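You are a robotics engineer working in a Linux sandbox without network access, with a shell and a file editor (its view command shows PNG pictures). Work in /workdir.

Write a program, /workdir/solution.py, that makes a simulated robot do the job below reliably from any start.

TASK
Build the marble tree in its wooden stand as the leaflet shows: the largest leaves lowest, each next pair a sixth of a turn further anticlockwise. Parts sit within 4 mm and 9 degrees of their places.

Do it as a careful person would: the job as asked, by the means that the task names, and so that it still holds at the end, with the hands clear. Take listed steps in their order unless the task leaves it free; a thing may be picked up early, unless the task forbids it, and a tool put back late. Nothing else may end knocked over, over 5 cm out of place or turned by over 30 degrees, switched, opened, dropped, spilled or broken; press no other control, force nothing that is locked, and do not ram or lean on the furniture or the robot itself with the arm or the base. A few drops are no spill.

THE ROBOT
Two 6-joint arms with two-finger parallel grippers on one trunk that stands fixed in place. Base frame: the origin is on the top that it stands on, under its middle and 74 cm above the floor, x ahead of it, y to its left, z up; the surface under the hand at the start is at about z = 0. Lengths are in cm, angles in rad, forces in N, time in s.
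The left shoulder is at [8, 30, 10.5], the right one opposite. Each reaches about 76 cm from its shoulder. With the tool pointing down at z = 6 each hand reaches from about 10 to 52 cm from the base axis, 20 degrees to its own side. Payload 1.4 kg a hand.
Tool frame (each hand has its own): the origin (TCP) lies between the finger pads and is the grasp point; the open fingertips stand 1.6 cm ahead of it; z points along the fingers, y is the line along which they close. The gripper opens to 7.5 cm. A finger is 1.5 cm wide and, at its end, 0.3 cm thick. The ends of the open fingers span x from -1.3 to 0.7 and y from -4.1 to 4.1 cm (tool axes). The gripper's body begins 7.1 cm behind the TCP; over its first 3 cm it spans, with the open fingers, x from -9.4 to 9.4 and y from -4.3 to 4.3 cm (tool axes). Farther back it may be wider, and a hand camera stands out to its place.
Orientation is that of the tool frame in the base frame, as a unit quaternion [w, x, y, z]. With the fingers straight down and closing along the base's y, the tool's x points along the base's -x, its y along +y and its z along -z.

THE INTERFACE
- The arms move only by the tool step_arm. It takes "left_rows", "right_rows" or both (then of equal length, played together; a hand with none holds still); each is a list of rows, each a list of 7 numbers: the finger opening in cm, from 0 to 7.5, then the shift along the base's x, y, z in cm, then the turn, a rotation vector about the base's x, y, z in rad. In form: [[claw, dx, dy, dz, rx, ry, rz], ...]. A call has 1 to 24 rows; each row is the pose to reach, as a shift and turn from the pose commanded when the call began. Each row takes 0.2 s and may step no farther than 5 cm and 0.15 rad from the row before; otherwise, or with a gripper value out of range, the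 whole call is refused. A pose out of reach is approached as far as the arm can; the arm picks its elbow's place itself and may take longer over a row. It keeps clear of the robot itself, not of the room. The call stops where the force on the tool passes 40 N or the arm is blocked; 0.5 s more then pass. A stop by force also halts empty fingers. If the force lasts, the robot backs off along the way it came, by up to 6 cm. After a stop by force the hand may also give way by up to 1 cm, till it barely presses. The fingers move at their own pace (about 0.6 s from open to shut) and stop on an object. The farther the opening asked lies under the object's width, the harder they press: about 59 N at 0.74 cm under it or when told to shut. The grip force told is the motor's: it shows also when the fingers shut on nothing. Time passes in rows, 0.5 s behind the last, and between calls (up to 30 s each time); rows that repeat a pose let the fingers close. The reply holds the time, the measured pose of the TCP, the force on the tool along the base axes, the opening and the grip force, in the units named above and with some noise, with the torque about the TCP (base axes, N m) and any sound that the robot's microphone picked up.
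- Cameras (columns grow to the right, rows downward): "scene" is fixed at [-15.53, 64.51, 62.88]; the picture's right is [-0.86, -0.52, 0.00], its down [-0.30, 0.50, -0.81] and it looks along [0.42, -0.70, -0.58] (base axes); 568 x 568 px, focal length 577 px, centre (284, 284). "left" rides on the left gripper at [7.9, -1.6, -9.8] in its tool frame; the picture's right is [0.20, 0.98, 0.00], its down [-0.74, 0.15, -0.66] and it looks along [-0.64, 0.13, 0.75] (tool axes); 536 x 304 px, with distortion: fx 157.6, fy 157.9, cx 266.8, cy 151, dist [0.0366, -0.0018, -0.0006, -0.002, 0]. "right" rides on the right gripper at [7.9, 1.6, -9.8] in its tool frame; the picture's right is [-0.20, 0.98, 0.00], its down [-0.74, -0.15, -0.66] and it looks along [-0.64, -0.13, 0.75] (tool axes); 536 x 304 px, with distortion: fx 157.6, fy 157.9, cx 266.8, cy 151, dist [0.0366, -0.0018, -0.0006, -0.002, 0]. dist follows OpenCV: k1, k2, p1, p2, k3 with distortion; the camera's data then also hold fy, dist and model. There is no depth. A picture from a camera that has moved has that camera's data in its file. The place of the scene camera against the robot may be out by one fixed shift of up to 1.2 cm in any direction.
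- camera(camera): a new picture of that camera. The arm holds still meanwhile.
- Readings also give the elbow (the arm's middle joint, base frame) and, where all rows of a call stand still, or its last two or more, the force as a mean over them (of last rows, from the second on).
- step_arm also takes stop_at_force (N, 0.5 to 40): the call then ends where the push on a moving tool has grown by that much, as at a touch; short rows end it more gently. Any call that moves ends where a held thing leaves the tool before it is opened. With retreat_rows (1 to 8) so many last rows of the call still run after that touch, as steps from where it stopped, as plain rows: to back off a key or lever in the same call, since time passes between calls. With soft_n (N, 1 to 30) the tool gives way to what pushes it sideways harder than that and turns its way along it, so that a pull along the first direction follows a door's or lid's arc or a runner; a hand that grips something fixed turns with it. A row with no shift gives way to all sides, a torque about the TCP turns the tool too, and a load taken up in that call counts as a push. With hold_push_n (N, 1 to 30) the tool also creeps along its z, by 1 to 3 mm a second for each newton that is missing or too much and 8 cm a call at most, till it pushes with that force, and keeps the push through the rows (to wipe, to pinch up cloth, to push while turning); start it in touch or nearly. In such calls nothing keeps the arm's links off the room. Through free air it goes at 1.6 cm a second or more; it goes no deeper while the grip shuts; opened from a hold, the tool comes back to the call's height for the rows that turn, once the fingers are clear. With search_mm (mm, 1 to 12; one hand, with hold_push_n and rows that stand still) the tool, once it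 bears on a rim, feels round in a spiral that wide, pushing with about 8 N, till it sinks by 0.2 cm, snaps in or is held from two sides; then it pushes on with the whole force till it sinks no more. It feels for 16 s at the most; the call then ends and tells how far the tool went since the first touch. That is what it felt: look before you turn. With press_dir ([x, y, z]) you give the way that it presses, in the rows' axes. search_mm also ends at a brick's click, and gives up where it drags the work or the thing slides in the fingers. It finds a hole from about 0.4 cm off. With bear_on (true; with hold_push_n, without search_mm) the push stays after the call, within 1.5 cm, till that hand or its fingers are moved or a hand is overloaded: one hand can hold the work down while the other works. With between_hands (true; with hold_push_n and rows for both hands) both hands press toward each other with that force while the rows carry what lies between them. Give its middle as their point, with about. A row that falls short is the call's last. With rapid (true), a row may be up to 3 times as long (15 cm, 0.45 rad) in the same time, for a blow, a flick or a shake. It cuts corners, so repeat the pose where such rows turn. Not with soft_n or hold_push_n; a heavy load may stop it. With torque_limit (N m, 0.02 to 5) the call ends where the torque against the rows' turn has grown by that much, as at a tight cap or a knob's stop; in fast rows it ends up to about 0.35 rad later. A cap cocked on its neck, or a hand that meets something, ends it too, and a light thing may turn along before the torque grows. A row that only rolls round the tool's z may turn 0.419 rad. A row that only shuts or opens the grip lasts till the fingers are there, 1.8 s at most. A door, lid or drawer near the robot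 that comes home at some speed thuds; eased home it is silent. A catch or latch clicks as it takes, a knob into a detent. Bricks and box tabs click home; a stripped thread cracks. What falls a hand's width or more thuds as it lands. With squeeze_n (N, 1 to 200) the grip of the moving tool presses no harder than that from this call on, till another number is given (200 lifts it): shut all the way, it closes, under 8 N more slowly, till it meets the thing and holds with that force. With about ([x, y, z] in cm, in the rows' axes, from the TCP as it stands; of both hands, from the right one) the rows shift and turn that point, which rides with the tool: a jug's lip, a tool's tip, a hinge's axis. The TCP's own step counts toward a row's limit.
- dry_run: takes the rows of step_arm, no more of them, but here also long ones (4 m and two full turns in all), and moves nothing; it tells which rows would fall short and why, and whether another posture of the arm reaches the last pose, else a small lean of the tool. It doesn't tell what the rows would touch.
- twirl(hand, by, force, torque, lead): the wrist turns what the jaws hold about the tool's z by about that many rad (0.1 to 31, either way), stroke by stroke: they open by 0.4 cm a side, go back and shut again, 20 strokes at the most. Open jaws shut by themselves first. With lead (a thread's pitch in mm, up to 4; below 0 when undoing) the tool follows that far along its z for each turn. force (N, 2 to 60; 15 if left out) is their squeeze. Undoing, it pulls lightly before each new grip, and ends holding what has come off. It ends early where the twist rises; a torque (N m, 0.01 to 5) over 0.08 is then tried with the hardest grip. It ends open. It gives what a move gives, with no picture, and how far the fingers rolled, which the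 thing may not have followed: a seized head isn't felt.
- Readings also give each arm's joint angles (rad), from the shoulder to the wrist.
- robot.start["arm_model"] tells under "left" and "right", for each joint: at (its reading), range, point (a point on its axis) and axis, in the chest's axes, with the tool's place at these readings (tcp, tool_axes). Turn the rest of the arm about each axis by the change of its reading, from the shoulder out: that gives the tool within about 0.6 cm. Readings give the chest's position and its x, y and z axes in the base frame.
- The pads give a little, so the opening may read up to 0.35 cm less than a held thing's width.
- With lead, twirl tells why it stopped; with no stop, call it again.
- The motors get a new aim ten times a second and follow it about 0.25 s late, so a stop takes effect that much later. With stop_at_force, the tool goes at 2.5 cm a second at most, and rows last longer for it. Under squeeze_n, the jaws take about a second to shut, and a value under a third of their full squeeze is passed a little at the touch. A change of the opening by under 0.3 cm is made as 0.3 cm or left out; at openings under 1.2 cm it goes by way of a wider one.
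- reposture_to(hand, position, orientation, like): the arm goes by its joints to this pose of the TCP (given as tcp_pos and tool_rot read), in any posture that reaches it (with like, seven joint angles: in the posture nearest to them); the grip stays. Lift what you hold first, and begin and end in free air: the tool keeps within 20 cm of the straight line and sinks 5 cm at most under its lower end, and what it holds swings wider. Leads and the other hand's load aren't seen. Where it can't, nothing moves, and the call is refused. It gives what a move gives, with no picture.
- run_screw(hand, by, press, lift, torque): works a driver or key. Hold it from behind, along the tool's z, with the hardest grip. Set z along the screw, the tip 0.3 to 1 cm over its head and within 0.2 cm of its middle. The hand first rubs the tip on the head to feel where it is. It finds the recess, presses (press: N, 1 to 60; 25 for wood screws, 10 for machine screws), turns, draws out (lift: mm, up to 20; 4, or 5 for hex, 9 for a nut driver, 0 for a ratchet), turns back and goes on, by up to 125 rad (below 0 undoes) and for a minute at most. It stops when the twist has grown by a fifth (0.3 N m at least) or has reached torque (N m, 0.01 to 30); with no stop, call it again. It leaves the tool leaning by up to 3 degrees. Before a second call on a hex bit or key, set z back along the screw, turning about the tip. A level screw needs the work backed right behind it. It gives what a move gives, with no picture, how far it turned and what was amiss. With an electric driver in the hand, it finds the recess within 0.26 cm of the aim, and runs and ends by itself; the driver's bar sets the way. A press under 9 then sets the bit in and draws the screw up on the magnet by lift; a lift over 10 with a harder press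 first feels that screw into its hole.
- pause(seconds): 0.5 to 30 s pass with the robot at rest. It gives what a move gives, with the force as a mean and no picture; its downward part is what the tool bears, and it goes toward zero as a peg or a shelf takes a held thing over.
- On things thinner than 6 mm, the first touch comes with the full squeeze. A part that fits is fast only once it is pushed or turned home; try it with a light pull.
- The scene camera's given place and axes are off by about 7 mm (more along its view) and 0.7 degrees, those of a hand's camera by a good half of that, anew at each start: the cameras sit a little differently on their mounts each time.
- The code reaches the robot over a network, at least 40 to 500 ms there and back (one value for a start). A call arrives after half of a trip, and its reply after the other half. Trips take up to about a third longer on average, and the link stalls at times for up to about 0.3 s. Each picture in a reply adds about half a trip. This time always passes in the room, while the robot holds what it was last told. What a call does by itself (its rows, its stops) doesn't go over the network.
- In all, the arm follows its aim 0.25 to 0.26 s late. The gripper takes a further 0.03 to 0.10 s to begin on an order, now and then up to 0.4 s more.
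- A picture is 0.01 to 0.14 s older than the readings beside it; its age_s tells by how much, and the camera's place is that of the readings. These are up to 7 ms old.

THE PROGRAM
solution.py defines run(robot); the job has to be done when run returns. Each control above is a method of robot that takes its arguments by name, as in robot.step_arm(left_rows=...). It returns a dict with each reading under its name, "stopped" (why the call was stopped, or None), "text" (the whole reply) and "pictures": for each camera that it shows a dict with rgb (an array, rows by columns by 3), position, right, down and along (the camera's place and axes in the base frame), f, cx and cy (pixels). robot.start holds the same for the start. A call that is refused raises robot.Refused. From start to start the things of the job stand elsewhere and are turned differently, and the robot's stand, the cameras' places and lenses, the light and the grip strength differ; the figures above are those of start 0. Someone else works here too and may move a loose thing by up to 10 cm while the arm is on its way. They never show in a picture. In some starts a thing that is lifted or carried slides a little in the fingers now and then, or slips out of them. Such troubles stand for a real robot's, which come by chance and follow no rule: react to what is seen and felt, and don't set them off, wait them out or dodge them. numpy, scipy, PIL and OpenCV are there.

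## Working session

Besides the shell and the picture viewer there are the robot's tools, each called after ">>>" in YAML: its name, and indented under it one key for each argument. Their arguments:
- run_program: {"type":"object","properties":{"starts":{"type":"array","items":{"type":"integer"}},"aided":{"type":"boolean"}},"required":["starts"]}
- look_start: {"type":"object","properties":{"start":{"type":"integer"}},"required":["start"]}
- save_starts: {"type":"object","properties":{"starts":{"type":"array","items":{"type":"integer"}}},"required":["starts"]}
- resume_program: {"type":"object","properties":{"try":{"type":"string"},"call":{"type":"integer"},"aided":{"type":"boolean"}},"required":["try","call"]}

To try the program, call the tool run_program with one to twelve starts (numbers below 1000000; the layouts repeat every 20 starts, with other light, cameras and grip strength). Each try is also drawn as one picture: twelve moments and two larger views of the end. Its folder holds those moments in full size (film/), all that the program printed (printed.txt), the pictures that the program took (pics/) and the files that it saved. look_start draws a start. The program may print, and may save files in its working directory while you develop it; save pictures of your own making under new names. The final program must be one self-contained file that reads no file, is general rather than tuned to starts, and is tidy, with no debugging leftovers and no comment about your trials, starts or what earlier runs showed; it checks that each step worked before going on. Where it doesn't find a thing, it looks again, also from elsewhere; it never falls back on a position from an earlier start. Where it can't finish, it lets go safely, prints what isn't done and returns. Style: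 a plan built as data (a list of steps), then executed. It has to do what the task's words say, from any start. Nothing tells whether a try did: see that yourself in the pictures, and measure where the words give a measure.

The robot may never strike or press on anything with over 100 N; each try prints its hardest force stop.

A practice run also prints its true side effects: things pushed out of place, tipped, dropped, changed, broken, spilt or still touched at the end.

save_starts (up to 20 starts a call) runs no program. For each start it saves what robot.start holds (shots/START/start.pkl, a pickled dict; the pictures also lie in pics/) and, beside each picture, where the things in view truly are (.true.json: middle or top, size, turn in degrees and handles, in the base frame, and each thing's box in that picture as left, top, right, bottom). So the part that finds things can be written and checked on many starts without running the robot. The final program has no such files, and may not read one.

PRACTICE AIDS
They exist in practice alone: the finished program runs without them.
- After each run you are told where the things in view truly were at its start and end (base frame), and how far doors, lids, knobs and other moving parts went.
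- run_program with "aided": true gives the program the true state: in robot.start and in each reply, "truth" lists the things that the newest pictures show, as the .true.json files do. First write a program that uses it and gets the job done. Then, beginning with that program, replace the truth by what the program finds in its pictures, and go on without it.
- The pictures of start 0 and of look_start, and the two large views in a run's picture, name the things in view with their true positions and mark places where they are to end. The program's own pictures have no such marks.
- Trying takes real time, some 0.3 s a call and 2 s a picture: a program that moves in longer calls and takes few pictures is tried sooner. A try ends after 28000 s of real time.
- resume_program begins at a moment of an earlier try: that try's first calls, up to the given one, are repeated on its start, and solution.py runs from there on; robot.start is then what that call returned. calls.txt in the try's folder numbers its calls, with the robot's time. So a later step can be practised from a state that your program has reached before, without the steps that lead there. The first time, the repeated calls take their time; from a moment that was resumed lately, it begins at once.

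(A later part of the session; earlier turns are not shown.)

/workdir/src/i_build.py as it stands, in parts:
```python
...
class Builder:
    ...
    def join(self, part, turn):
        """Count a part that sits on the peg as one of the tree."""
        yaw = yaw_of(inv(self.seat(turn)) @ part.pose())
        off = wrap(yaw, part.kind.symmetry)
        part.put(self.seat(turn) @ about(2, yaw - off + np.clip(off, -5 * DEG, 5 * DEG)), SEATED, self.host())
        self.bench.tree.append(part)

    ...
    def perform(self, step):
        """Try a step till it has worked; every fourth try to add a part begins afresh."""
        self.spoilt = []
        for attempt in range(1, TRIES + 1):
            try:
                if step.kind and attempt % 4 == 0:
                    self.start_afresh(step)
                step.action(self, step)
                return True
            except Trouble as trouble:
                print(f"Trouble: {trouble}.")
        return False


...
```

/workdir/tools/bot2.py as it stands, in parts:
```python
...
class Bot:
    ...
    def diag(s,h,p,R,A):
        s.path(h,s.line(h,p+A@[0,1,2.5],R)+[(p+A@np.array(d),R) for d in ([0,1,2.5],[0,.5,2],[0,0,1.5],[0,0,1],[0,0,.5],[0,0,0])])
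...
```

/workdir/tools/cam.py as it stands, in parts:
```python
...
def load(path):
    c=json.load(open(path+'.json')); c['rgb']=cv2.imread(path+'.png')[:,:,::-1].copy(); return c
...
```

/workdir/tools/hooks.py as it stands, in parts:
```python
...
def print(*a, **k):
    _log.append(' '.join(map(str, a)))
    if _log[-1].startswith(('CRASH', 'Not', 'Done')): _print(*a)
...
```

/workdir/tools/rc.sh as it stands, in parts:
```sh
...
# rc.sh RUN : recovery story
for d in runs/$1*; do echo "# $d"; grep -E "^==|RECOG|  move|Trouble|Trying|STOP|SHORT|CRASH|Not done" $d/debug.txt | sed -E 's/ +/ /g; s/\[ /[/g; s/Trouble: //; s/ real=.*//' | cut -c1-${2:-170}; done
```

```bash
cd /workdir; cat src/d_filter.py; sed -n 60,188p src/c_view.py
```

```text
# ---------------------------------------------------------------- what is known of places

def spread(side, height, lean, turn):
    """Standard deviations of a pose, from cm and degrees."""
    return np.array([side, side, height, lean * DEG, lean * DEG, turn * DEG])


class Patch(namedtuple("Patch", "slopes shifts gains noise")):
    """A piece of outline, and what speaks for each shift of it in the picture."""

    def peaks(self):
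        gains = self.gains.copy()
        for _ in range(3):
            best = gains.argmax()
            if gains[best] > 0:
                yield best
            gains[np.linalg.norm(self.shifts - self.shifts[best], axis=1) < 6] = 0


class Estimate:
    """A Kalman filter over small corrections to all frames: the arms', the cameras' and the parts'."""

    def __init__(self):
        self.mean, self.covariance = np.zeros(0), np.zeros((0, 0))
        self.unseen = np.zeros(0)  # The variances as they would be without any picture.

    def add(self, deviations):
        index = np.arange(len(deviations)) + len(self.mean)
        self.restore([np.pad(values, (0, len(index))) for values in self.save()])
        self.fade(index, 0, deviations)
        return index

    def fade(self, index, keep, deviations):
        """Keep that share of some corrections and add fresh doubt to them."""
        self.mean[index] *= keep
        self.covariance[index] *= keep
        self.covariance[:, index] *= keep
        self.covariance[index, index] += np.square(deviations)
        self.unseen[index] = keep ** 2 * self.unseen[index] + np.square(deviations)

    def discount(self, share):
        """Give all pictures so far only that share of their weight."""
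        weight = share * np.linalg.inv(self.covariance)
        self.covariance = np.linalg.inv(weight + np.diag((1 - share) / self.unseen))
        self.mean = self.covariance @ weight @ self.mean

    def free(self, index, deviations):
        """Take back nearly all of the weight that these deviations gave to a first guess."""
        weight = np.linalg.inv(self.covariance)
        pull = weight @ self.mean
        weight[index, index] -= 0.99 / np.square(deviations)
        self.covariance = np.linalg.inv(weight)
        self.mean = self.covariance @ pull
        self.unseen[index] *= 100

    def save(self):
        return self.mean.copy(), self.covariance.copy(), self.unseen.copy()

    def restore(self, saved):
        self.mean, self.covariance, self.unseen = (values.copy() for values in saved)

    def slopes(self, view, part, points, directions):
        """How points of a part move along given directions in the picture with each correction."""
        pixels = view.project(points)
        pull = np.stack([((view.project(points + 1e-3 * axis) - pixels) * directions).sum(1) / 1e-3
                         for axis in np.eye(3)], 1)
        slopes = np.zeros((len(points), len(self.mean)))
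        for sign, frame in ((1, part), (-1, view.camera)):
            while frame is not None:
                place = frame.pose()
                axes = place[:3, :3]
                local = np.c_[pull @ axes, np.cross(points - place[:3, 3], pull) @ axes]
                slopes[:, frame.index] += sign * local @ frame.basis
                frame = frame.parent
        return slopes

    def lock(self, outlines):
        """Shifts that lay the outlines of one view roughly onto the picture and that agree with each other."""
        patches = []
        for outline in outlines:
            for index, length in outline.patches():
                middle = apply(outline.part.pose(), np.tile(outline.local[index].mean(0), (2, 1)))
                slopes = self.slopes(outline.view, outline.part, middle, np.eye(2))
                radius = int(np.clip(5 * np.sqrt(np.diag(slopes @ self.covariance @ slopes.T).max()), 4, 60))
                steps = np.arange(-radius, radius + 1, 1 + (radius > 12))
                shifts = np.stack(np.meshgrid(steps, steps), -1).reshape(-1, 2)
                gains = np.sqrt(min(length, 200)) * 3 * (outline.scores(index, shifts) - 0.42)
                noise = 1 + 0.03 * np.ptp(outline.pixels()[index], axis=0).max()
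                patches.append(Patch(slopes, shifts, gains, noise))
        if not patches:
            return []
        patches.sort(key=lambda patch: -patch.gains.max())
        slopes = np.vstack([patch.slopes for patch in patches])
        joint = 2 * slopes @ self.covariance @ slopes.T + np.diag(np.repeat([patch.noise ** 2 for patch in patches], 2))

        def grow(first, peak):
            mean, covariance, total, terms = np.zeros(len(joint)), joint, 0.0, []
            for i in [first] + [i for i in range(len(patches)) if i != first]:
                patch, own = patches[i], slice(2 * i, 2 * i + 2)
                misses, weight = patch.shifts - mean[own], np.linalg.inv(covariance[own, own])
                merits = patch.gains - 0.5 * (misses @ weight * misses).sum(1)
                best = peak if i == first else merits.argmax()
                if merits[best] > 0 or i == first:
                    gain = covariance[:, own] @ weight
                    mean, covariance = mean + gain @ misses[best], covariance - gain @ covariance[own]
                    total += merits[best]
                    terms.append((patch.slopes, patch.shifts[best], np.full(2, patch.noise ** -2), np.zeros((2, 1))))
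            return total, terms

        return max([(0.0, [])] + [grow(i, peak) for i, patch in enumerate(patches) for peak in patch.peaks()],
                   key=lambda result: result[0])[1]

    def fit(self, views, parts, scenery=(), search=True, aside=()):
        """Correct all frames so that the parts' edges lie where the views show them."""
        prior, weight = self.mean.copy(), np.linalg.inv(self.covariance)
        scenery = list(parts) + [part for part in scenery if part not in parts]

        def outlines():
            found = [Outline(view, part, scenery) for view in views for part in parts if view.may_show(part)]
            return [outline for outline in found if outline.spans @ outline.border > 12]

        def solve(terms, start):
            matrix, vector = weight.copy(), weight @ (prior - start)
            for slopes, misses, weights, slack in terms:
                columns = np.c_[slopes, misses, slack]
                sums, own = columns.T @ (columns * weights[:, None]), len(vector) + 1
                sums = sums[:own, :own] - sums[:own, own:] @ np.linalg.solve(
                    sums[own:, own:] + np.eye(slack.shape[1]), sums[own:, :own])
                matrix += sums[:-1, :-1]
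                vector += sums[:-1, -1]
            self.mean = start + np.linalg.solve(matrix, vector)
            return matrix

        if search:
            found = outlines()
            solve([term for view in views for term in self.lock([o for o in found if o.view is view])], prior)
        for reaches in ((6, 4, 3), (3, 2, 2, 1.5, 1.5))[0 if search else 1:]:
            found = outlines()
            for reach in reaches:
                terms = []
                for outline in found:
                    offsets, trust = outline.match(reach)
                    points = apply(outline.part.pose(), outline.local)
                    weights = trust * outline.spans / (1 + (offsets / (0.35 * reach)) ** 2) / max(reach, 2)
                    slopes = self.slopes(outline.view, outline.part, points, outline.normals)
                    terms.append((slopes, offsets, weights, outline.slack(outline.part in aside)))
                matrix = solve(terms, self.mean)
        self.covariance = np.linalg.inv(matrix)
        return {part: Sighting(*sum((o.agreement() for o in found if o.part is part), np.zeros(2))) for part in parts}


class Sighting(namedtuple("Sighting", "confirmed expected")):
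    """How much of a part's border the pictures confirm, and how much they should show (pixels)."""

    def good(self, share=0.5):
        return self.expected > 25 and self.confirmed > share * self.expected

    def bad(self):
        return self.expected > 40 and self.confirmed < 0.35 * self.expected


UNSEEN = Sighting(0, 0)


class Frame:
    """A pose in a parent frame (or in the room), known up to a correction that the estimate holds."""

    def __init__(self, estimate, parent, base, deviations):
        self.estimate, self.parent, self.base = estimate, parent, base
        self.index, self.basis = estimate.add(deviations), np.eye(6, len(deviations))

    def local(self):
        return self.base @ twisted(self.basis @ self.estimate.mean[self.index])

    def pose(self):
        return self.local() if self.parent is None else self.parent.pose() @ self.local()

    def put(self, place, deviations, parent=None, pivot=np.eye(4)):
        """Start afresh from this pose in the room. The deviations are in the axes of the pivot, a local frame."""
        self.parent, self.base = parent, place if parent is None else inv(parent.pose()) @ place
        axes = pivot[:3, :3]
        self.basis = np.block([[axes, np.cross(pivot[:3, 3], axes.T).T], [np.zeros((3, 3)), axes]])
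        self.estimate.fade(self.index, 0, deviations)

    def turn(self, angle):
        self.base = self.base @ upright(np.zeros(3), angle)
        self.basis = np.kron(np.eye(2), rot(-UP * angle)) @ self.basis

    def loosen(self, deviations):
        self.estimate.fade(self.index, 1, deviations)


class Part(Frame):
    def __init__(self, estimate, shape, colour, kind=None):
        super().__init__(estimate, None, np.eye(4), np.ones(6))
        self.shape, self.colour, self.kind = shape, colour, kind
        self.found = self.in_the_way = False  # A part that is missed still counts as an obstacle where it was.
        self.strayed = False  # It has been dropped or set aside.

    def middle(self):
        return apply(self.pose(), self.shape.middle)

    def lose(self):
        """All that is known now is that the part lies somewhere around or under its last place."""
        self.put(self.pose(), np.ones(6))
        self.found, self.in_the_way, self.strayed = False, False, True

    def may_hide(self, eye, middle, radius):
        """Whether the part comes near the line of sight to a ball."""
        sight, own = unit(middle - eye), self.pose()[:3, 3] - eye
        reach = 11 if self.colour == "dark" else self.shape.reach
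        return np.linalg.norm(own - max(own @ sight, 0) * sight) < radius + reach
        return bent * self.focal + self.centre

    def inside(self, pixels, margin=3):
        size = np.array(self.image.shape[1::-1])
        return ((pixels > margin) & (pixels < size - 1 - margin)).all(-1)

    def may_show(self, part):
        local = apply(inv(self.camera.pose()), part.pose()[:3, 3])
        return local[2] > 0 and np.linalg.norm(local) < 42

    def commands(self, part):
        """Whether the view is near and steep enough to tell that a part is gone."""
        sight = self.camera.pose()[:3, 3] - part.pose()[:3, 3]
        return np.linalg.norm(sight) < min(28, sight[2] / 0.6)


def sample(image, pixels):
    grid = pixels.astype(np.float32).reshape(len(pixels), -1, 2)
    values = cv2.remap(image, grid, None, cv2.INTER_LINEAR, borderMode=cv2.BORDER_REPLICATE)
    return values.reshape(pixels.shape[:-1] + image.shape[2:])


class Outline:
    """The edges of one part that one view should show, and where the picture has them."""

    def __init__(self, view, part, others=()):
        self.view, self.part = view, part
        shape, place, eye = part.shape, part.pose(), view.camera.pose()[:3, 3]
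        local_eye = apply(inv(place), eye)
        sight = unit(local_eye - shape.points)
        front1, front2 = (sight * shape.face1).sum(1) > 0, (sight * shape.face2).sum(1) > 0
        shown = np.choose(shape.kinds, [front1 | front2, front1 != front2, front1 & front2])
        index = np.flatnonzero(shown & view.inside(view.project(apply(place, shape.points))))
        index = index[~shape.hides(local_eye, shape.points[index])]
        across = unit(np.cross(shape.tangents[index], sight[index]))
        across *= np.where((across * (shape.face1 + shape.face2)[index]).sum(1) < 0, -1, 1)[:, None]
        points = apply(place, shape.points[index])
        beside = apply(place, shape.points[index] + 0.15 * across)
        border = (front1 != front2)[index] & ~shape.hides(local_eye, apply(inv(place), beside), 3)
        free = np.ones(len(index), bool)
        for other in others:
            back = inv(other.pose())
            if other is not part and len(points) and other.may_hide(eye, place[:3, 3], shape.reach):
                swell = 0.12 if other.colour == "dark" != part.colour else -0.02
                for probe in (points, beside):
                    free &= ~other.shape.hides(apply(back, eye), apply(back, probe), swell=swell)
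                if other.colour == part.colour:
                    border &= ~other.shape.hides(apply(back, eye), apply(back, beside), 3)
        index, points, beside = index[free], points[free], beside[free]
        self.local, self.border, self.colours = shape.points[index], border[free], shape.colours[index]
        self.brink = (front1 != front2)[index]  # Something else may show beyond it, if only a hole.
        pixels = view.project(points)
        along = (view.project(points + 0.01 * shape.tangents[index] @ place[:3, :3].T) - pixels) / 0.01
        self.spans = np.minimum(np.linalg.norm(along, axis=1) * shape.lengths[index], 4)
        self.spans[self.colours == "wood"] *= 0.25  # Wood on wood is a poor guide.
        self.normals = unit(along)[:, ::-1] * [1, -1]
        self.normals *= np.where(((view.project(beside) - pixels) * self.normals).sum(1) < 0, -1, 1)[:, None]

    def __len__(self):
        return len(self.local)

    def pixels(self):
        return self.view.project(apply(self.part.pose(), self.local))

    def slack(self, aside):
        """How the whole outline may be off without the part being so: shifted, scaled and swollen (pixels)."""
        outward = ((self.pixels() - self.view.project(self.part.pose()[:3, 3])) * self.normals).sum(1)
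        return np.c_[(1.2 if aside else 0.15) * self.normals, 0.025 * outward, 0.5 * self.border]

    def own_colour(self, pixels, index=slice(None)):
        values, colours = np.zeros(pixels.shape[:-1], np.float32), self.colours[index]
        for colour in set(colours):
            values[colours == colour] = sample(self.view.mask(colour), pixels[colours == colour])
        return values

    def patches(self):
        """The border points by colour, thinned out."""
        for colour in set(self.colours):
            index = np.flatnonzero(self.border & (self.colours == colour))
            if self.spans[index].sum() > 12:
                yield index[::1 + len(index) // 70], self.spans[index].sum()

    def scores(self, index, shifts):
        """How well these border points lie on the picture after each shift, from 0 to 1."""
        pixels, normals = self.pixels()[index, None] + shifts, self.normals[index, None]
        inner, outer = (self.own_colour(pixels + depth * normals, index) for depth in (-1.7, 1.7))
        contrast = np.linalg.norm(sample(self.view.image, pixels + 1.2 * normals)
                                  - sample(self.view.image, pixels - 1.2 * normals), axis=2)
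        merit = inner * (0.2 + 0.4 * (1 - outer) + 0.4 * contrast / (contrast + 20))
        return self.spans[index] @ merit / self.spans[index].sum()

    def match(self, reach):
        """For each edge point: how far outward the picture has it (pixels), and how surely."""
        steps = np.arange(-reach - 2, reach + 2.01, 0.5)
        pixels = self.pixels()[:, None] + steps[:, None] * self.normals[:, None]
        sideways = self.normals[:, None, ::-1] * [0.7, -0.7]
        profile = sum(sample(self.view.image, pixels + k * sideways) for k in (-1, 0, 1)) / 3
        own = self.own_colour(pixels)
        change = profile[:, 4:-2] - profile[:, 2:-4]
        slope = np.linalg.norm(change, axis=2)
        inner, outer = own[:, :-6], own[:, 6:]
        gate = inner * np.where(self.border[:, None], 1 - (0.85 if reach > 2 else 0.6) * outer,
                                np.maximum(outer, 0.7 * self.brink[:, None]) * (reach <= 2))
        wood = self.colours == "wood"
        gate[wood] = inner[wood] * np.where(change[wood].sum(2) < 0, 1, 0.4 * (reach <= 2))
        steps = steps[3:-3]
        peaks = (slope[:, 1:-1] >= slope[:, :-2]) & (slope[:, 1:-1] > slope[:, 2:])
        merit = peaks * (np.sqrt(slope) * gate * np.exp(-(steps / reach) ** 2))[:, 1:-1]
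        rows, best = np.arange(len(merit)), merit.argmax(1) + 1
        before, top, after = (slope[rows, best + k] for k in (-1, 0, 1))
        offsets = steps[best] + np.clip(0.25 * (before - after) / np.minimum(before - 2 * top + after, -1e-6), -0.25, 0.25)
        trust = (merit.max(1) > 0) * gate[rows, best] * top ** 2 / (top ** 2 + 10 ** 2)
        return offsets, trust

    def sharpness(self):
        """How closely all edges, the inner ones too, lie on the picture's."""
        if not len(self):
            return 0.0
        offsets, trust = self.match(1.5)
        return self.spans @ (trust * (np.exp(-(offsets / 0.6) ** 2) - 0.3))

    def agreement(self):
        """Length of border (pixels) that the picture confirms, and length that it should show."""
        if not len(self):
            return np.zeros(2)
        offsets, trust = self.match(2)
        weights = self.spans * self.border
        return np.array([weights @ ((np.abs(offsets) < 1.3) & (trust > 0.15)), weights.sum()])
```

```bash
cd /workdir; for s in 2 5 8; do echo "# $s  $(grep -m1 -A1 'look#5 ' runs/030_start$s/debug.txt | head -1 | cut -c1-1)$(grep -E '  move .*true' runs/030_start$s/debug.txt | head -1 | sed -E 's/.* to (\[[^]]*\]).*/\1/')"; grep -E "RECOG|LOST|DROP|RECOVERED" runs/030_start$s/debug.txt | sed -E 's/ +/ /g; s/\[ /[/g' | awk '/DROP/{d=$0} /RECOG/{r=$0} /LOST/{print d " ::" r}' | sed 's/Trouble: //' | cut -c1-200; done; grep -A6 "DROP trunk piece r 5.8" runs/030_start8/debug.txt | sed -E 's/ +/ /g; s/\[ /[/g' | cut -c1-330
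```

```text
# 2   [28.03 -7.34  1.6 ]
DROP trunk piece r 0.8 z 14.4 :: RECOG [32.24 -12.62 2.33] lean 108 yaw -56 true [([32.3, -12.2, 2.4], 108, 34.0)] 1.8s
DROP yellow leaf pair r 6.4 z 16.6 :: RECOG [39.7 -1.51 0.7 ] lean 179 yaw -80 true [([39.7, -1.1, 0.6], 180, -80.0)] 2.1s
DROP orange leaf pair r 9.9 z 15.2 :: RECOG [35.33 -7.45 2.44] lean 160 yaw -110 true [([35.3, -7.0, 2.4], 159, 71.0)] 1.5s
DROP bud r 7.3 z 16.2 :: RECOG [49.13 1.51 1.84] lean 13 yaw 1 true [([49.2, 1.9, 1.6], 83, -140.0)] 0.2s
DROP trunk piece r 1.9 z 15.6 :: RECOG [32.07 -16.16 0.79] lean 119 yaw 114 true [([27.4, -13.6, 4.8], 85, -134.0)] 1.7s
# 5   [ 24.46 -13.87   1.61]
DROP trunk piece r 5.3 z 14.3 :: RECOG [18.85 -18.28 2.38] lean 106 yaw 130 true [([19.1, -18.4, 2.4], 110, 26.0)] 2.3s
DROP trunk piece r 0.9 z 13.4 :: RECOG [17.73 -13.15 2.37] lean 111 yaw 65 true [([30.6, -12.4, 2.4], 108, -177.0), ([24.6, -12.2, 9.1], 19, 21.0)] 2.4s
DROP trunk piece r 5.3 z 20.1 :: RECOG [5.22 9.34 1.97] lean 0 yaw 11 true [([5.5, 9.1, 1.9], 0, -49.0), ([25.9, -12.9, 2.4], 108, 36.0)] 0.5s
# 8   [ 34.44 -10.58   1.6 ]
DROP yellow leaf pair r 2.9 z 14.5 :: RECOG [43.69 -20.62 0.43] lean 1 yaw -97 true [([44.4, -18.4, 0.6], 0, -97.0)] 2.1s
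DROP trunk piece r 2.4 z 14.2 :: RECOG [37.49 -17.96 2.69] lean 102 yaw 130 true [([35.1, -15.9, 4.9], 84, 71.0)] 2.5s
DROP orange leaf pair r 8.8 z 18.9 :: RECOG [45.62 -6.16 0.5 ] lean 163 yaw -68 true [([46.0, -4.0, 0.6], 180, -69.0)] 1.9s
DROP trunk piece r 8.7 z 10.3 :: RECOG [30.18 -8.12 3.15] lean 1 yaw -37 true [([39.3, -17.5, 3.0], 74, 52.0), ([30.7, -6.0, 3.1], 0, 83.0)] 2.5s
Trouble: DROP trunk piece r 5.8 z 13.7
 look#47 call247 r sta0.73 pur0.83 blu0.95 gre0.97 yel0.90 bud1.00 tru1.00 tru0.80 tru1.00
 sta[-0.47 -2.05 -0.03 -0.2 ] pur[-0.46 -2.09 -0.01 -0.42] blu[-0.48 -1.97 -0.01 -0.71] gre[-0.45 -2.1 0.01 -0.34] yel[-0.05 -1.94 -0.04 -0.36] ora[-0.27 -1.71 0.02 0.16] red[-0.22 -1.71 -0.02 0.51] bud[-0.74 -2.08 -0.05 -26.22] tru[-0.77 -2.05 -0.1 8.75] tru[-0.45 -2.1 0.06 -0.14] tru[-0.47 -2.08 0.04 -0.27] tru[-0.72 -1.99 -0.
 RECOG None true [([34.1, -10.6, 6.0], 0, -91.0), ([34.1, -10.6, 3.4], 0, -91.0)] 1.3s
 look#48 call250 r sta0.70 pur0.69 blu0.69 gre0.95 yel0.93 ora0.99 tru0.79 tru0.69 tru0.59 tru0.92
 ABS [-0.63 -1.88 -0.05 -0.35 0.47 0. ]
 RECOG [16.68 -22.99 1.85] lean 1 yaw -11 true [([17.3, -21.1, 1.9], 0, 110.0)] 1.9s
```

```bash
cd /workdir; cat tools/sim.py; cat tools/t15.py; cat tools/slips.py; python3 tools/slips.py 2>&1 | tail -30 | cut -c1-170
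```

```text
# kinematic stand-in with oracle vision: tests flow and planning only.  sim.py [layouts]
from dev import *
import p1,traceback,os
class Sim:
    Refused=RuntimeError; trace=False; picks=0
    def __init__(s,k):
        s.start=pickle.load(open(f'shots/{k}/start.pkl','rb')); s.things=[]; s.n=0; s.rows=0; s.worst=(9,); s.hook=None
        for t in p1.truth(k):
            kd=kind_of(t['name']); K={'trunk':TRUNK,'stand':STAND,'bud':BUD}.get(kd) or LEAF[kd]
            if not any(q['kind'] is K and np.hypot(*(q['pose'][:2,3]-t['centre'][:2]))<1 for q in s.things):
                s.things.append(dict(kind=K,pose=upright([*t['centre'][:2],t['foot_top_z'][0]],t['yaw']*DEG),arm=None))
        if k==16 and len(s.things)<14: s.things.append(dict(kind=LEAF['blue'],pose=upright([16.9,42.6,0],82*DEG),arm=None))
        s.bare=np.ones(GRID.shape[:2]); s.bare[GRID[...,0]>41]=-1
        for a in s.start['arm_model'].values(): s.bare[np.linalg.norm(GRID-[8,np.sign(a['point'][0][1])*30],axis=2)<9]=-1
        s.bare[np.linalg.norm(GRID-[3,0],axis=2)<9]=-1; s.bare[GRID[...,1]<-45]=-1
        for names,pad in ((LEAVES,1.5),(['brown','pink'],2.5)):
            P=np.vstack([apply(q['pose'],q['kind'].shape.points) for q in s.things if q['kind'].colour in names and q['pose'][2,3]>.2])
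            m=np.zeros(s.bare.shape,np.uint8); c,z,an=cv2.minAreaRect(np.fliplr(cells_of(P)).copy()); cv2.fillConvexPoly(m,cv2.boxPoints((c,(z[0]+8*pad,z[1]+8*pad),an)).astype(np.int32),1); s.bare[m>0]=-1
        s.cmd={h:toolpose(s.start,h) for h in ('left','right')}; s.w={h:7.5 for h in s.cmd}
        s.kin={h:Kinematics(s.start['arm_model'][h],np.array(s.start['chest position'])) for h in s.cmd}
        s.tool={h:s.cmd[h].copy() for h in s.cmd}
    def reply(s,text=''):
        r=dict(stopped=None,text=text,time=s.rows*.2+s.n*.7)
        for h,t in s.tool.items():
            K=s.kin[h]; j=np.zeros(7); j[K.JOINTS]=K.angles(t)*K.signs+K.MIDDLES
            r.update({h+'_joint angles':j,h+'_tool_rot':np.roll(Rotation.from_matrix(t[:3,:3]).as_quat(),1),h+'_tcp_pos':t[:3,3],h+'_grip_width':s.w[h],h+'_force':[0,0,0]})
        return r
    def dry_run(s,**k): return dict(text='every row is in reach')
    def step_arm(s,**k):
        s.n+=1; (key,rows),=[x for x in k.items() if x[0].endswith('rows')]; h=key[:-5]; c=s.cmd[h]; text=''; last=np.zeros(7); assert 1<=len(rows)<=24
        for r in np.array(rows):
            assert np.linalg.norm(r[1:4]-last[1:4])<=5 and apart(twisted(r[1:]),twisted(last[1:]))[1]<=.15 and 0<=r[0]<=7.5; last=r; s.rows+=1
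            p=pose(rot(r[4:])@c[:3,:3],c[:3,3]+r[1:4]); a=s.kin[h].angles(shift(z=.4)@p)
            if a is None or min((a-s.kin[h].low).min(),(s.kin[h].high-a).min())<0: text='out of reach'; continue
            s.cmd[h]=p; s.tool[h]=t=shift(z=.4)@p; held=[q for q in s.things if q['arm']==h]
            for q in held: q['pose']=t@q['rel']
            if r[0]==0 and not held:
                s.w[h]=0
                for q in s.things[::-1]:
                    l=apply(inv(t)@q['pose'],q['kind'].shape.points); l=l[(l[:,2]<1.6)&(l[:,2]>-1)&(l[:,0]<.7)&(l[:,0]>-1.5)&(abs(l[:,1])<2)]
                    if len(l)>5 and q['kind'] is not STAND and not s.w[h]: S_=setattr(s,'picks',s.picks+1); q.update(arm=h,rel=inv(t)@q['pose']); s.w[h]=s.B.want-.1
            elif r[0]>0:
                s.w[h]=r[0]
                for q in held:
                    q['arm']=None
                    if .1<lean_of(q['pose'])<q['kind'].tipping+.1: q['pose']=upright([*q['pose'][:2,3],0],yaw_of(q['pose']))
        if s.hook: s.hook(s,h)
        return s.reply(text)
def oracle(self,*arms):
    S=self.arms[0].robot; out={p:Sighting(0,0) for p in self.parts}; self.views=[0,0]; self.bare=S.bare
    if S.trace: _p(' look',[(a.side,a.hand.pose()[:3,3].round(),(a.angles/DEG).round()) for a in arms])
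    def seen(P):
        for a in arms:
            l=apply(inv(a.camera.pose()),P[:3,3])
            if l[2]>0 and abs(l[0])<1.5*l[2] and abs(l[1])<.9*l[2] and np.linalg.norm(l)<42: return True
    used=[]
    for p in sorted(self.parts,key=lambda p:not p.found):
        c=[i for i,q in enumerate(S.things) if q['kind'] is p.kind and i not in used]
        i=min(c,key=lambda i:apart(S.things[i]['pose'],p.pose())[0],default=None)
        if p.found:
            if i is not None and apart(S.things[i]['pose'],p.pose())[0]<1.5:
                used.append(i)
                if seen(p.pose()): out[p]=Sighting(100,100)
            elif seen(p.pose()):
                out[p]=Sighting(0,100)
                if p in self.loose(): p.found=False
        else:
            c=[i for i in c if seen(S.things[i]['pose'])]
            if c: used.append(c[0]); p.put(S.things[c[0]]['pose'],spread(.1,.1,1,1)); p.found=p.in_the_way=True; y=np.r_[self.sides,apply(p.pose(),p.shape.points)[:,1]]; self.sides=np.array([y.min(),y.max()]); out[p]=Sighting(100,100)
    return out
def recog(self,view,part):
    S=self.arms[0].robot; c=[q for q in S.things if q['kind'] is part.kind and not any(o.found and o is not part and o.kind is part.kind and apart(o.pose(),q['pose'])[0]<1.5 for o in self.parts)]
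    return c[0]['pose'].copy() if c else None
def tp(self,view,part,place,doubt): part.put(place,spread(.1,.1,1,1)); part.found=part.in_the_way=True
Bench.recognise=recog; Bench.try_place=tp
Bench.observe=oracle; Bench.sighting=lambda *a:Sighting(100,100); Bench.find_turn=lambda s,p,e=0:0; Estimate.fit=lambda *a,**k:{}
_take,_grasp=Builder.take,Builder.grasp
def _tl(t): return f"(tilt {np.arcsin(t[2,0])/-DEG:.0f} side {np.arcsin(t[2,1])/DEG:.0f} head {np.arctan2(-t[0,1], t[1,1])/DEG:.0f})"
def _t(self,p,m):
    if os.environ.get('V') and (os.environ['V']=='2' or not m.goals.on_tree or m.cost>4): _p(f"  {p.kind.name[:6]} {m.arm.side} cost {m.cost:.2f} {'true' if m.grip.true else 'rough'} w{m.grip.width:.1f} at {p.pose()[:3,3]} lean {lean_of(p.pose())/DEG:.0f} {_tl(p.pose() @ m.grip.tool)} to {m.goal[:3,3]} lean {lean_of(m.goal)/DEG:.0f} {_tl(m.goal @ m.grip.tool)} cpu {time.process_time():.0f}",flush=True)
    return _take(self,p,m)
def _g(self,arm,part,grip): arm.robot.B=self; self.want=grip.width; return _grasp(self,arm,part,grip)
Builder.take,Builder.grasp=_t,_g
def go(k,hook=None,steps=None):
    S=Sim(k); S.hook=hook; t=time.time(); log=[]
    globals()['print']=_p
    import dev; dev.print=lambda *a:log.append(f'[{S.n}]'+' '.join(map(str,a)))
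    try: dev.run(S)
    except Exception: log.append(traceback.format_exc()[-900:])
    _p(k,'picks',S.picks,f'calls {S.n} rows {S.rows} cpu {time.time()-t:.0f}',' '.join(dict((x.split(']',1)[-1],x[:70] if 'Trace' not in x else x) for x in log).values())[:900],flush=True); return S
_p=print
if __name__=='__main__':
    for k in list(map(int,sys.argv[1:])) or range(20): go(k)
# t15.py kind where seeds : planner-only recovery from random falls
from sim import *
import sim,multiprocessing as mp
def setup(seed,what,where):
    R=np.random.default_rng(seed); k=R.integers(20); S=Sim(k); Bd=Builder(S); B=Bd.bench; B.bare=S.bare
    T=sorted(S.things,key=lambda q:[x.name for x in KIT].index(q['kind'].name))
    if len(T)<14: return setup(seed+1000,what,where)
    for q,p in zip(T,B.parts): p.put(q['pose'],spread(.1,.1,1,1)); p.found=p.in_the_way=True
    Y=np.concatenate([apply(q.pose(),q.shape.points)[:,1] for q in B.parts]+[B.sides]); B.sides=np.array([Y.min(),Y.max()])
    st=B.stand; yaw=yaw_of(st.pose()); w=90*DEG if abs(wrap(yaw-90*DEG,60*DEG))<18*DEG else 0; st.turn(w-yaw+wrap(yaw-w,60*DEG))
    storey=int(os.environ.get('STOREY',R.choice(6,p=[.35,.2,.15,.1,.1,.1]))); n={'trunk':2+2*storey,'leaf':3+2*storey,'bud':14}[what]
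    for step in PLAN[2:n]:
        p=[p for p in B.loose() if p.kind is step.kind][0]; Bd.homes.append((p.pose(),p.kind)); p.put(Bd.seat(step.turn),SEATED); Bd.join(p,step.turn)
    step=PLAN[n]; p=[p for p in B.loose() if p.kind is step.kind][0]; Bd.homes.append((p.pose(),p.kind)); home=p.pose()[:3,3]; c=st.pose()[:3,3]
    others=cKDTree(np.vstack([apply(o.pose(),o.shape.points) for o in B.parts if o is not p]))
    lean=R.choice(p.kind.leans[:2],p=[.3,.7] if what!='leaf' else [.6,.4])
    for _ in range(3000):
        if where=='dish': r=np.sqrt(R.uniform())*8; a=R.uniform(0,7); spot=c+[r*np.cos(a),r*np.sin(a),1.2]
        else:
            spot=c+R.uniform()*(home-c)+R.normal(size=3)*5; spot[2]=0 if S.bare[tuple(cells_of(spot[None])[0])]>0 else .4
            if not 14<spot[0]<40 or abs(spot[1])>44: continue
        P=resting(p.shape,spot,R.uniform(0,7),lean); Q=apply(P,p.shape.points); d=B.from_stand(Q)
        if others.query(Q)[0].min()>.25 and (d.max()<9.1 and d.min()>1.5 if where=='dish' else d.min()>9.6): break
    else: return setup(seed+1000,what,where)
    p.put(P,SEATED); p.strayed=True
    for q,o in zip(T,B.parts): q['pose']=o.pose()
    return S,Bd,step,p,f'{seed} L{k} s{storey} r{B.from_stand(spot):.1f} lean{lean/DEG:.0f} at{spot[:2].round()}'
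def one(a):
    S,Bd,step,p,tag=setup(*a); t=time.time(); out=[]
    try:
        for _ in range(4):
            m=Bd.next_move(step,p); out.append(f"{m.arm.side[0]}{'T' if m.grip.true else 'R'}{m.cost:.1f}>{lean_of(m.goal)/DEG:.0f}")
            if m.goals.on_tree: break
            P=m.goal
            if lean_of(P)<p.kind.tipping+.01: P=upright([*apply(P,p.shape.middle)[:2],0 if lean_of(P)>.01 else P[2,3]],yaw_of(P))
            p.put(P,SEATED)
    except Trouble as e: out.append('FAIL')
    return tag+' '+' '.join(out)+f' {time.time()-t:.0f}s'
if __name__=='__main__':
    with mp.Pool(2) as P:
        R=P.map(one,[(s,sys.argv[1],sys.argv[2]) for s in range(int(sys.argv[3]))],1)
    print('\n'.join(r for r in R if 'FAIL' in r or os.environ.get('ALL'))); print(sum('FAIL' in r for r in R),'of',len(R),'fail; moves',np.mean([r.count('>') for r in R]))
import pickle,glob,numpy as np,sys
for d in sorted(g for r in sys.argv[1:] for g in glob.glob(f'/workdir/runs/{r}_*')):
    try: C=pickle.load(open(d+'/calls.pkl','rb'))
    except FileNotFoundError: continue
    held={}; n=0
    for i,k,r in C:
        h=[x for x in k if x.endswith('rows')][0][:-5]; op=k[h+'_rows'][-1][0]; w=r[h+'_grip_width']
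        if op==0 and w>.6 and h not in held: held[h]=(r['time'],np.array(r[h+'_tcp_pos']),w); n+=1
        elif op==0 and w<.6 and h in held:
            t,p,w0=held.pop(h); print(d[-11:],'carry',n,h,'w',w0,'call',i,'at',r[h+'_tcp_pos'],'from',p,'|',r['stopped'])
        elif op>0: held.pop(h,None)
```

```bash
cd /workdir; cat > /tmp/g.py <<'E'
import pickle,numpy as np,sys
np.set_printoptions(precision=2,suppress=True,linewidth=200)
S=pickle.load(open(sys.argv[1]+'/snaps.pkl','rb'))
# arm layout: hand 21, fingers 12, camera 6
for i in list(range(0,50,4))+list(range(50,len(S),25)):
    m,C,_=S[i]['est']; o=39
    print(i,'L',m[12:15],(m[:8]*1000).round().astype(int),'R',m[o+12:o+15],(m[o:o+8]*1000).round().astype(int),'sd',np.sqrt(np.diag(C))[o+12:o+15])
E
python3 /tmp/g.py runs/030_start8; cat src/e_kin.py | sed -n 1,88p | grep -n "def errors" -A22
```

```text
0 L [0. 0. 0.] [0 0 0 0 0 0 0 0] R [0. 0. 0.] [0 0 0 0 0 0 0 0] sd [0.35 0.4  0.2 ]
4 L [-0.12  0.07 -0.01] [ -1  -1   1 -16  10  36  -1  -3] R [ 0.13 -0.08  0.11] [-1  1 -3 -2 15 14 -2  0] sd [0.31 0.36 0.16]
8 L [ 0.1   0.07 -0.07] [  5  -1   2  -9  24  48   7 -16] R [-0.08 -0.33  0.05] [-2 -2  0  3 17 20  0 -5] sd [0.27 0.28 0.14]
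12 L [ 0.11  0.06 -0.07] [  7  -2   4 -10  30  49  12 -16] R [-0.06 -0.29  0.02] [-2 -1  2 -1 16 20  1 -5] sd [0.26 0.27 0.13]
16 L [ 0.13 -0.19 -0.05] [  6  -1   3 -12  33  50  13 -14] R [-0.02 -0.55 -0.04] [-4 -3  3 -1 17 23  1 -8] sd [0.22 0.2  0.13]
20 L [ 0.23 -1.02 -0.03] [  0   1   2 -15  37  50  17 -13] R [-0.35 -1.45 -0.01] [-13  -3   5  -2  17  23   3 -10] sd [0.17 0.16 0.12]
24 L [ 0.25 -1.02 -0.07] [  1   2   4 -15  39  49  17 -18] R [-0.4  -1.47  0.01] [-13  -3   4  -3  16  23   3  -8] sd [0.17 0.16 0.12]
28 L [ 0.26 -1.08 -0.09] [  1   0   6 -17  35  49  16 -16] R [-0.41 -1.47 -0.  ] [-12  -3   4  -2  16  22   4  -8] sd [0.17 0.15 0.12]
32 L [ 0.31 -1.16 -0.07] [  0   1   8 -18  35  48  17 -17] R [-0.42 -1.58 -0.03] [-11  -5   4  -2  16  24   2  -8] sd [0.16 0.14 0.11]
36 L [ 0.32 -1.13 -0.08] [  0   2   8 -19  36  48  18 -18] R [-0.46 -1.58 -0.02] [-11  -4   3   0  16  25   2  -7] sd [0.16 0.14 0.11]
40 L [ 0.33 -1.25 -0.1 ] [ -1   4   8 -18  33  46  11 -21] R [-0.49 -1.59 -0.03] [-10  -5   2   1  16  24   3  -7] sd [0.15 0.14 0.11]
44 L [ 0.34 -1.22 -0.09] [  0   4   8 -20  34  45  13 -21] R [-0.48 -1.61 -0.04] [-10  -5   2   2  15  25   2  -6] sd [0.15 0.14 0.1 ]
48 L [ 0.35 -1.26 -0.08] [  0   5   9 -20  34  46  12 -21] R [-0.5  -1.62 -0.05] [-10  -7   3   2  16  25   2  -6] sd [0.15 0.13 0.1 ]
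50 L [ 0.36 -1.26 -0.08] [  0   5   9 -20  34  46  12 -21] R [-0.49 -1.63 -0.04] [-9 -7  3  4 16 26  2 -6] sd [0.15 0.13 0.1 ]
75 L [ 0.43 -1.35 -0.07] [ -3   4   8 -17  30  44  10 -20] R [-0.58 -1.56 -0.03] [-11 -11   1   8  17  26   0  -5] sd [0.13 0.12 0.09]
100 L [ 0.42 -1.4  -0.08] [ -4   4   8 -17  30  44   9 -21] R [-0.59 -1.59 -0.  ] [-10 -10   1   7  19  26   2  -5] sd [0.11 0.11 0.08]
125 L [ 0.44 -1.45 -0.09] [ -4   1   7 -17  29  44   7 -21] R [-0.6  -1.6   0.01] [-11 -11   1   7  20  26   2  -4] sd [0.11 0.11 0.08]
150 L [ 0.41 -1.49 -0.1 ] [ -5   1   5 -15  28  44   6 -20] R [-0.63 -1.62 -0.01] [-11 -13   3   7  19  26   2  -4] sd [0.1  0.1  0.07]
175 L [ 0.45 -1.56 -0.08] [ -6   0   7 -15  29  44   6 -20] R [-0.65 -1.66 -0.  ] [-12 -13   3   7  20  27   2  -3] sd [0.09 0.1  0.07]
78:    def errors(self, angles):
79-        """How the tool (in its axes) moves with each of the arm's faults; see ARM_DOUBT."""
80-        *joints, tool = self.chain(angles)
81-        axes = np.array([frame[:3, axis] for frame, axis in zip(joints, self.AXES)] + list(np.eye(3)[:2]))
82-        levers = tool[:3, 3] - np.array([frame[:3, 3] for frame in joints] + [self.base] * 2)
83-        twists = np.c_[np.cross(axes, levers) @ tool[:3, :3], axes @ tool[:3, :3]].T
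84-        loads = np.cross(axes, levers - 12 * tool[:3, 2])[1:5, 2] / [25, 25, 10, 5]
85-        sags, shifts = twists[:, 1:5] * loads, np.r_[tool[:3, :3].T, np.zeros((3, 3))]
86-        twists[:, 3] += shifts @ self.WRIST_AMENDS
87-        return np.c_[twists, sags, shifts, np.eye(6)]
88-
```

```bash
cd /workdir; python3 tools/slips.py 022 023 024 025 026 027 028 029 2>&1 | cut -c1-150; cat mk.sh; cat tools/dev.py
```

```text
/022_start0 carry 1 right w 1.11 call 29 at [28.41, -7.73, 9.1] from [ 23.79 -27.58   4.56] | stopped in row 4 (right hand): the held thing left the t
/022_start1 carry 1 right w 1.12 call 22 at [27.39, -10.38, 8.83] from [ 26.16 -33.42   3.48] | stopped in row 14 (right hand): the held thing left th
/022_start6 carry 12 left w 2.68 call 354 at [38.4, 19.62, 21.6] from [30.2  28.51  2.56] | stopped in row 6 (left hand): the held thing left the tool
/029_start0 carry 10 right w 2.67 call 397 at [27.26, 12.34, 17.8] from [23.38 13.22  3.53] | stopped in row 4 (right hand): the held thing left the t
029_start15 carry 13 right w 3.04 call 553 at [41.54, -21.18, 22.88] from [ 35.62 -34.27   4.31] | stopped in row 8 (right hand): the held thing left 
#!/bin/bash
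# mk.sh [dev [limit]]
cd /workdir; cat src/a_geom.py src/a2_const.py src/[b-z]_*.py > solution.py
if [ "$1" = dev ]; then cat tools/hooks.py >> solution.py; [ -n "$2" ] && echo "_D['limit']=$2" >> solution.py; [ -n "$3" ] && echo "_D['drops']=$3; TRIES=25" >> solution.py; fi
python3 -m py_compile solution.py; rm -rf __pycache__
import sys,pickle,json,glob,time
sys.path.insert(0,'/workdir/tools')
from sheet import sheet
for _f in sorted(glob.glob('/workdir/src/[a-z]*.py'),key=lambda f:f.replace('a_geom','a0')): exec(compile(open(_f).read(),_f,'exec'))
np.set_printoptions(precision=2,suppress=True,linewidth=200)
def told(p): return pose(Rotation.from_matrix(np.array([p['right'],p['down'],p['along']]).T).as_matrix(),p['position'])
def kind_of(n): return {'trunk piece':'trunk','tree stand':'stand','pink bud':'bud'}.get(n,n.split()[0] if 'pair' in n else None)
def shapes(): return dict(trunk=trunk_shape(),stand=stand_shape(),bud=bud_shape(),**{c:leaf_shape(c) for c in LEAVES})
CO=dict(trunk='brown',stand='brown',bud='pink',**{c:c for c in LEAVES})
def draw(v,outs,c=None,half=(268,152),z=2,reach=2):
    x0,y0=(0,0) if c is None else (int(c[0]-half[0]),int(c[1]-half[1]))
    M=np.array([[z,0,-x0*z],[0,z,-y0*z]],float)
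    im=cv2.warpAffine(np.clip(v.image,0,255).astype(np.uint8)[:,:,::-1],M,(int(2*half[0]*z),int(2*half[1]*z)),flags=cv2.INTER_CUBIC)
    for o in outs:
        if o.view is not v or not len(o): continue
        off,tr=o.match(reach)
        for p,b,t,f in zip(o.pixels(),o.border,tr,off):
            cv2.circle(im,tuple(np.round((p-[x0,y0])*z).astype(int)),1 if z>2 else 0,((255,255,0) if b else (255,255,255)) if t>.2 and abs(f)<1.2 else (0,0,255),-1)
    return im
def toolpose(r,h): return pose(Rotation.from_quat(np.roll(r[h+'_tool_rot'],-1)).as_matrix(),r[h+'_tcp_pos'])
```

```bash
cd /workdir; python3 - <<'E'
import json,glob
for k in range(20):
    T={}
    for f in glob.glob(f'shots/{k}/pics/*.true.json'):
        d=json.load(open(f)); d=d if isinstance(d,list) else d.get('things',d)
        for t in d:
            if not any(w in t['name'] for w in ('pair','trunk','bud')): T[t['name']]=t
    if k==0: print(T)
    print(k,'; '.join(f"{n[:9]} {t['centre']} {t.get('size') if n[:4] not in ('tree',) else ''} {t['yaw']}" for n,t in T.items() if 'leafl' in n or 'stand' in n), [n for n in T if 'leafl' not in n and 'stand' not in n and 'tray' not in n])
E
cat src/a_geom.py
```

```text
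{'tree stand': {'name': 'tree stand', 'centre': [28.9, -9.1, 1.4], 'size': [19.0, 19.3, 2.7], 'yaw': -83.0, 'tilt': 0, 'foot_top_z': [0.0, 2.7]}, 'marble tree leaflet': {'name': 'marble tree leaflet', 'centre': [52.1, -26.2, 13.3], 'size': [42.0, 19.3, 26.5], 'yaw': -90.0, 'tilt': 0, 'foot_top_z': [0.0, 26.5], 'box': [-20, 104, 52, 172]}}
0 tree stan [28.9, -9.1, 1.4]  -83.0; marble tr [52.1, -26.2, 13.3] [42.0, 19.3, 26.5] -90.0 []
1 tree stan [27.6, -9.1, 1.4]  -94.0 []
2 tree stan [28.0, -7.6, 1.4]  -95.0 []
3 tree stan [29.4, -8.3, 1.4]  -86.0; marble tr [56.4, -23.0, 13.3] [42.0, 19.3, 26.5] -99.0 []
4 tree stan [28.8, -7.7, 1.4]  -179.0; marble tr [55.0, -24.8, 13.3] [42.0, 19.3, 26.5] -87.0 []
5 tree stan [24.6, -13.8, 1.4]  -83.0 ['shirt basket']
6 tree stan [32.3, -9.0, 1.4]  -94.0 []
7 tree stan [32.2, -6.8, 1.4]  -94.0; marble tr [56.5, -23.5, 13.3] [42.0, 19.3, 26.5] -92.0 []
8 tree stan [34.1, -10.7, 1.4]  -91.0 []
9 tree stan [30.0, -3.4, 1.4]  -80.0 []
10 tree stan [21.5, -8.4, 1.4]  -7.0 []
11 tree stan [28.7, -7.2, 1.4]  -88.0 []
12 tree stan [32.0, -9.6, 1.4]  -179.0; marble tr [57.3, -23.9, 13.3] [42.0, 19.3, 26.5] -92.0 []
13 tree stan [28.6, -8.6, 1.4]  -173.0 []
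14 tree stan [30.1, -8.3, 1.4]  2.0 []
15 tree stan [33.8, -7.8, 1.4]  -2.0 []
16 tree stan [23.2, 2.0, 1.4]  99.0 []
17 tree stan [22.0, -13.6, 1.4]  -104.0; marble tr [54.5, -29.6, 13.3] [42.0, 19.3, 26.5] -90.0 []
18 tree stan [29.2, 3.1, 1.4]  -93.0 []
19 tree stan [29.5, -20.5, 1.4]  -89.0 []
from collections import defaultdict, namedtuple
from contextlib import suppress
from itertools import product

import cv2
import numpy as np
from scipy.spatial import ConvexHull, cKDTree
from scipy.spatial.distance import cdist
from scipy.spatial.transform import Rotation

DEG = np.pi / 180
UP = np.array([0.0, 0.0, 1.0])


# ---------------------------------------------------------------- geometry

def rot(vector):
    return cv2.Rodrigues(np.array(vector, float))[0]


def rotvec(matrix):
    return Rotation.from_matrix(matrix).as_rotvec()


def pose(matrix, position):
    out = np.eye(4)
    out[:3, :3], out[:3, 3] = matrix, position
    return out


def shift(x=0.0, y=0.0, z=0.0):
    return pose(np.eye(3), [x, y, z])


def upright(position, yaw):
    return pose(rot(UP * yaw), position)


def twisted(twist):
    return pose(rot(twist[3:]), twist[:3])


def inv(frame):
    return pose(frame[:3, :3].T, -frame[:3, :3].T @ frame[:3, 3])


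def apply(frame, points):
    return points @ frame[:3, :3].T + frame[:3, 3]


def unit(vectors):
    return vectors / np.maximum(np.linalg.norm(vectors, axis=-1, keepdims=True), 1e-12)


def wrap(angle, period=2 * np.pi):
    return (angle + period / 2) % period - period / 2


def yaw_of(frame):
    return np.arctan2(frame[1, 0] - frame[0, 1], frame[0, 0] + frame[1, 1])


def lean_of(frame):
    return np.arccos(np.clip(frame[2, 2], -1, 1))


def apart(a, b):
    """Distance and angle between two poses."""
    cosine = ((a[:3, :3] * b[:3, :3]).sum() - 1) / 2
    return np.linalg.norm(a[:3, 3] - b[:3, 3]), np.arccos(np.clip(cosine, -1, 1))


def between(a, b, share):
    turn = rot(share * rotvec(b[:3, :3] @ a[:3, :3].T))
    return pose(turn @ a[:3, :3], a[:3, 3] + share * (b[:3, 3] - a[:3, 3]))


def ring(radius, sides=32, phase=0.0):
    angles = phase + np.arange(sides) * 2 * np.pi / sides
    return radius * np.c_[np.cos(angles), np.sin(angles)]


def hexagon(across_flats):
    return ring(across_flats / np.sqrt(3), 6, np.pi / 6)
```

View /workdir/runs/030_start8/film/11_2354s.png

```text
The path /workdir/runs/030_start8/film/11_2354s.png does not exist. Please provide a valid path.
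```

```bash
cd /workdir; python3 - <<'E'
import cv2,numpy as np,glob
ims=[cv2.resize(cv2.imread(glob.glob(f'shots/{k}/pics/*scene.png')[0]),(300,300),interpolation=cv2.INTER_AREA) for k in range(20)]
cv2.imwrite('view/a.png',np.vstack([np.hstack(ims[i:i+5]) for i in range(0,20,5)]))
E
cat tools/q2.py
```

```text
# bare map of a run, rebuilt from its single-camera looks
from snap import *
S=load(sys.argv[1]); bare=0
for s in S[:int(sys.argv[2])]:
    if len(s['pics'])==1:
        b,arms,T=restore(s); b.bare=b.bare*0; b.observe(*arms); bare=bare+b.bare
b.bare=bare; Y=np.concatenate([apply(q.pose(),q.shape.points)[:,1] for q in b.parts if q.found]+[b.sides]); b.sides=np.array([Y.min(),Y.max()])
C=b.clearances(); im=np.dstack([np.clip(C*25,0,255),(bare>0)*90,(bare<0)*90]).astype(np.uint8); t=time.time()
for c,p in free_spots(b,LEAF['blue'],C): print(round(c,1),p); cv2.circle(im,tuple(cells_of(p[None])[0][::-1].tolist()),4,(255,255,255),1)
print(time.time()-t); cv2.imwrite('view/a.png',cv2.resize(im[::-1,::-1],None,fx=2,fy=2))
```

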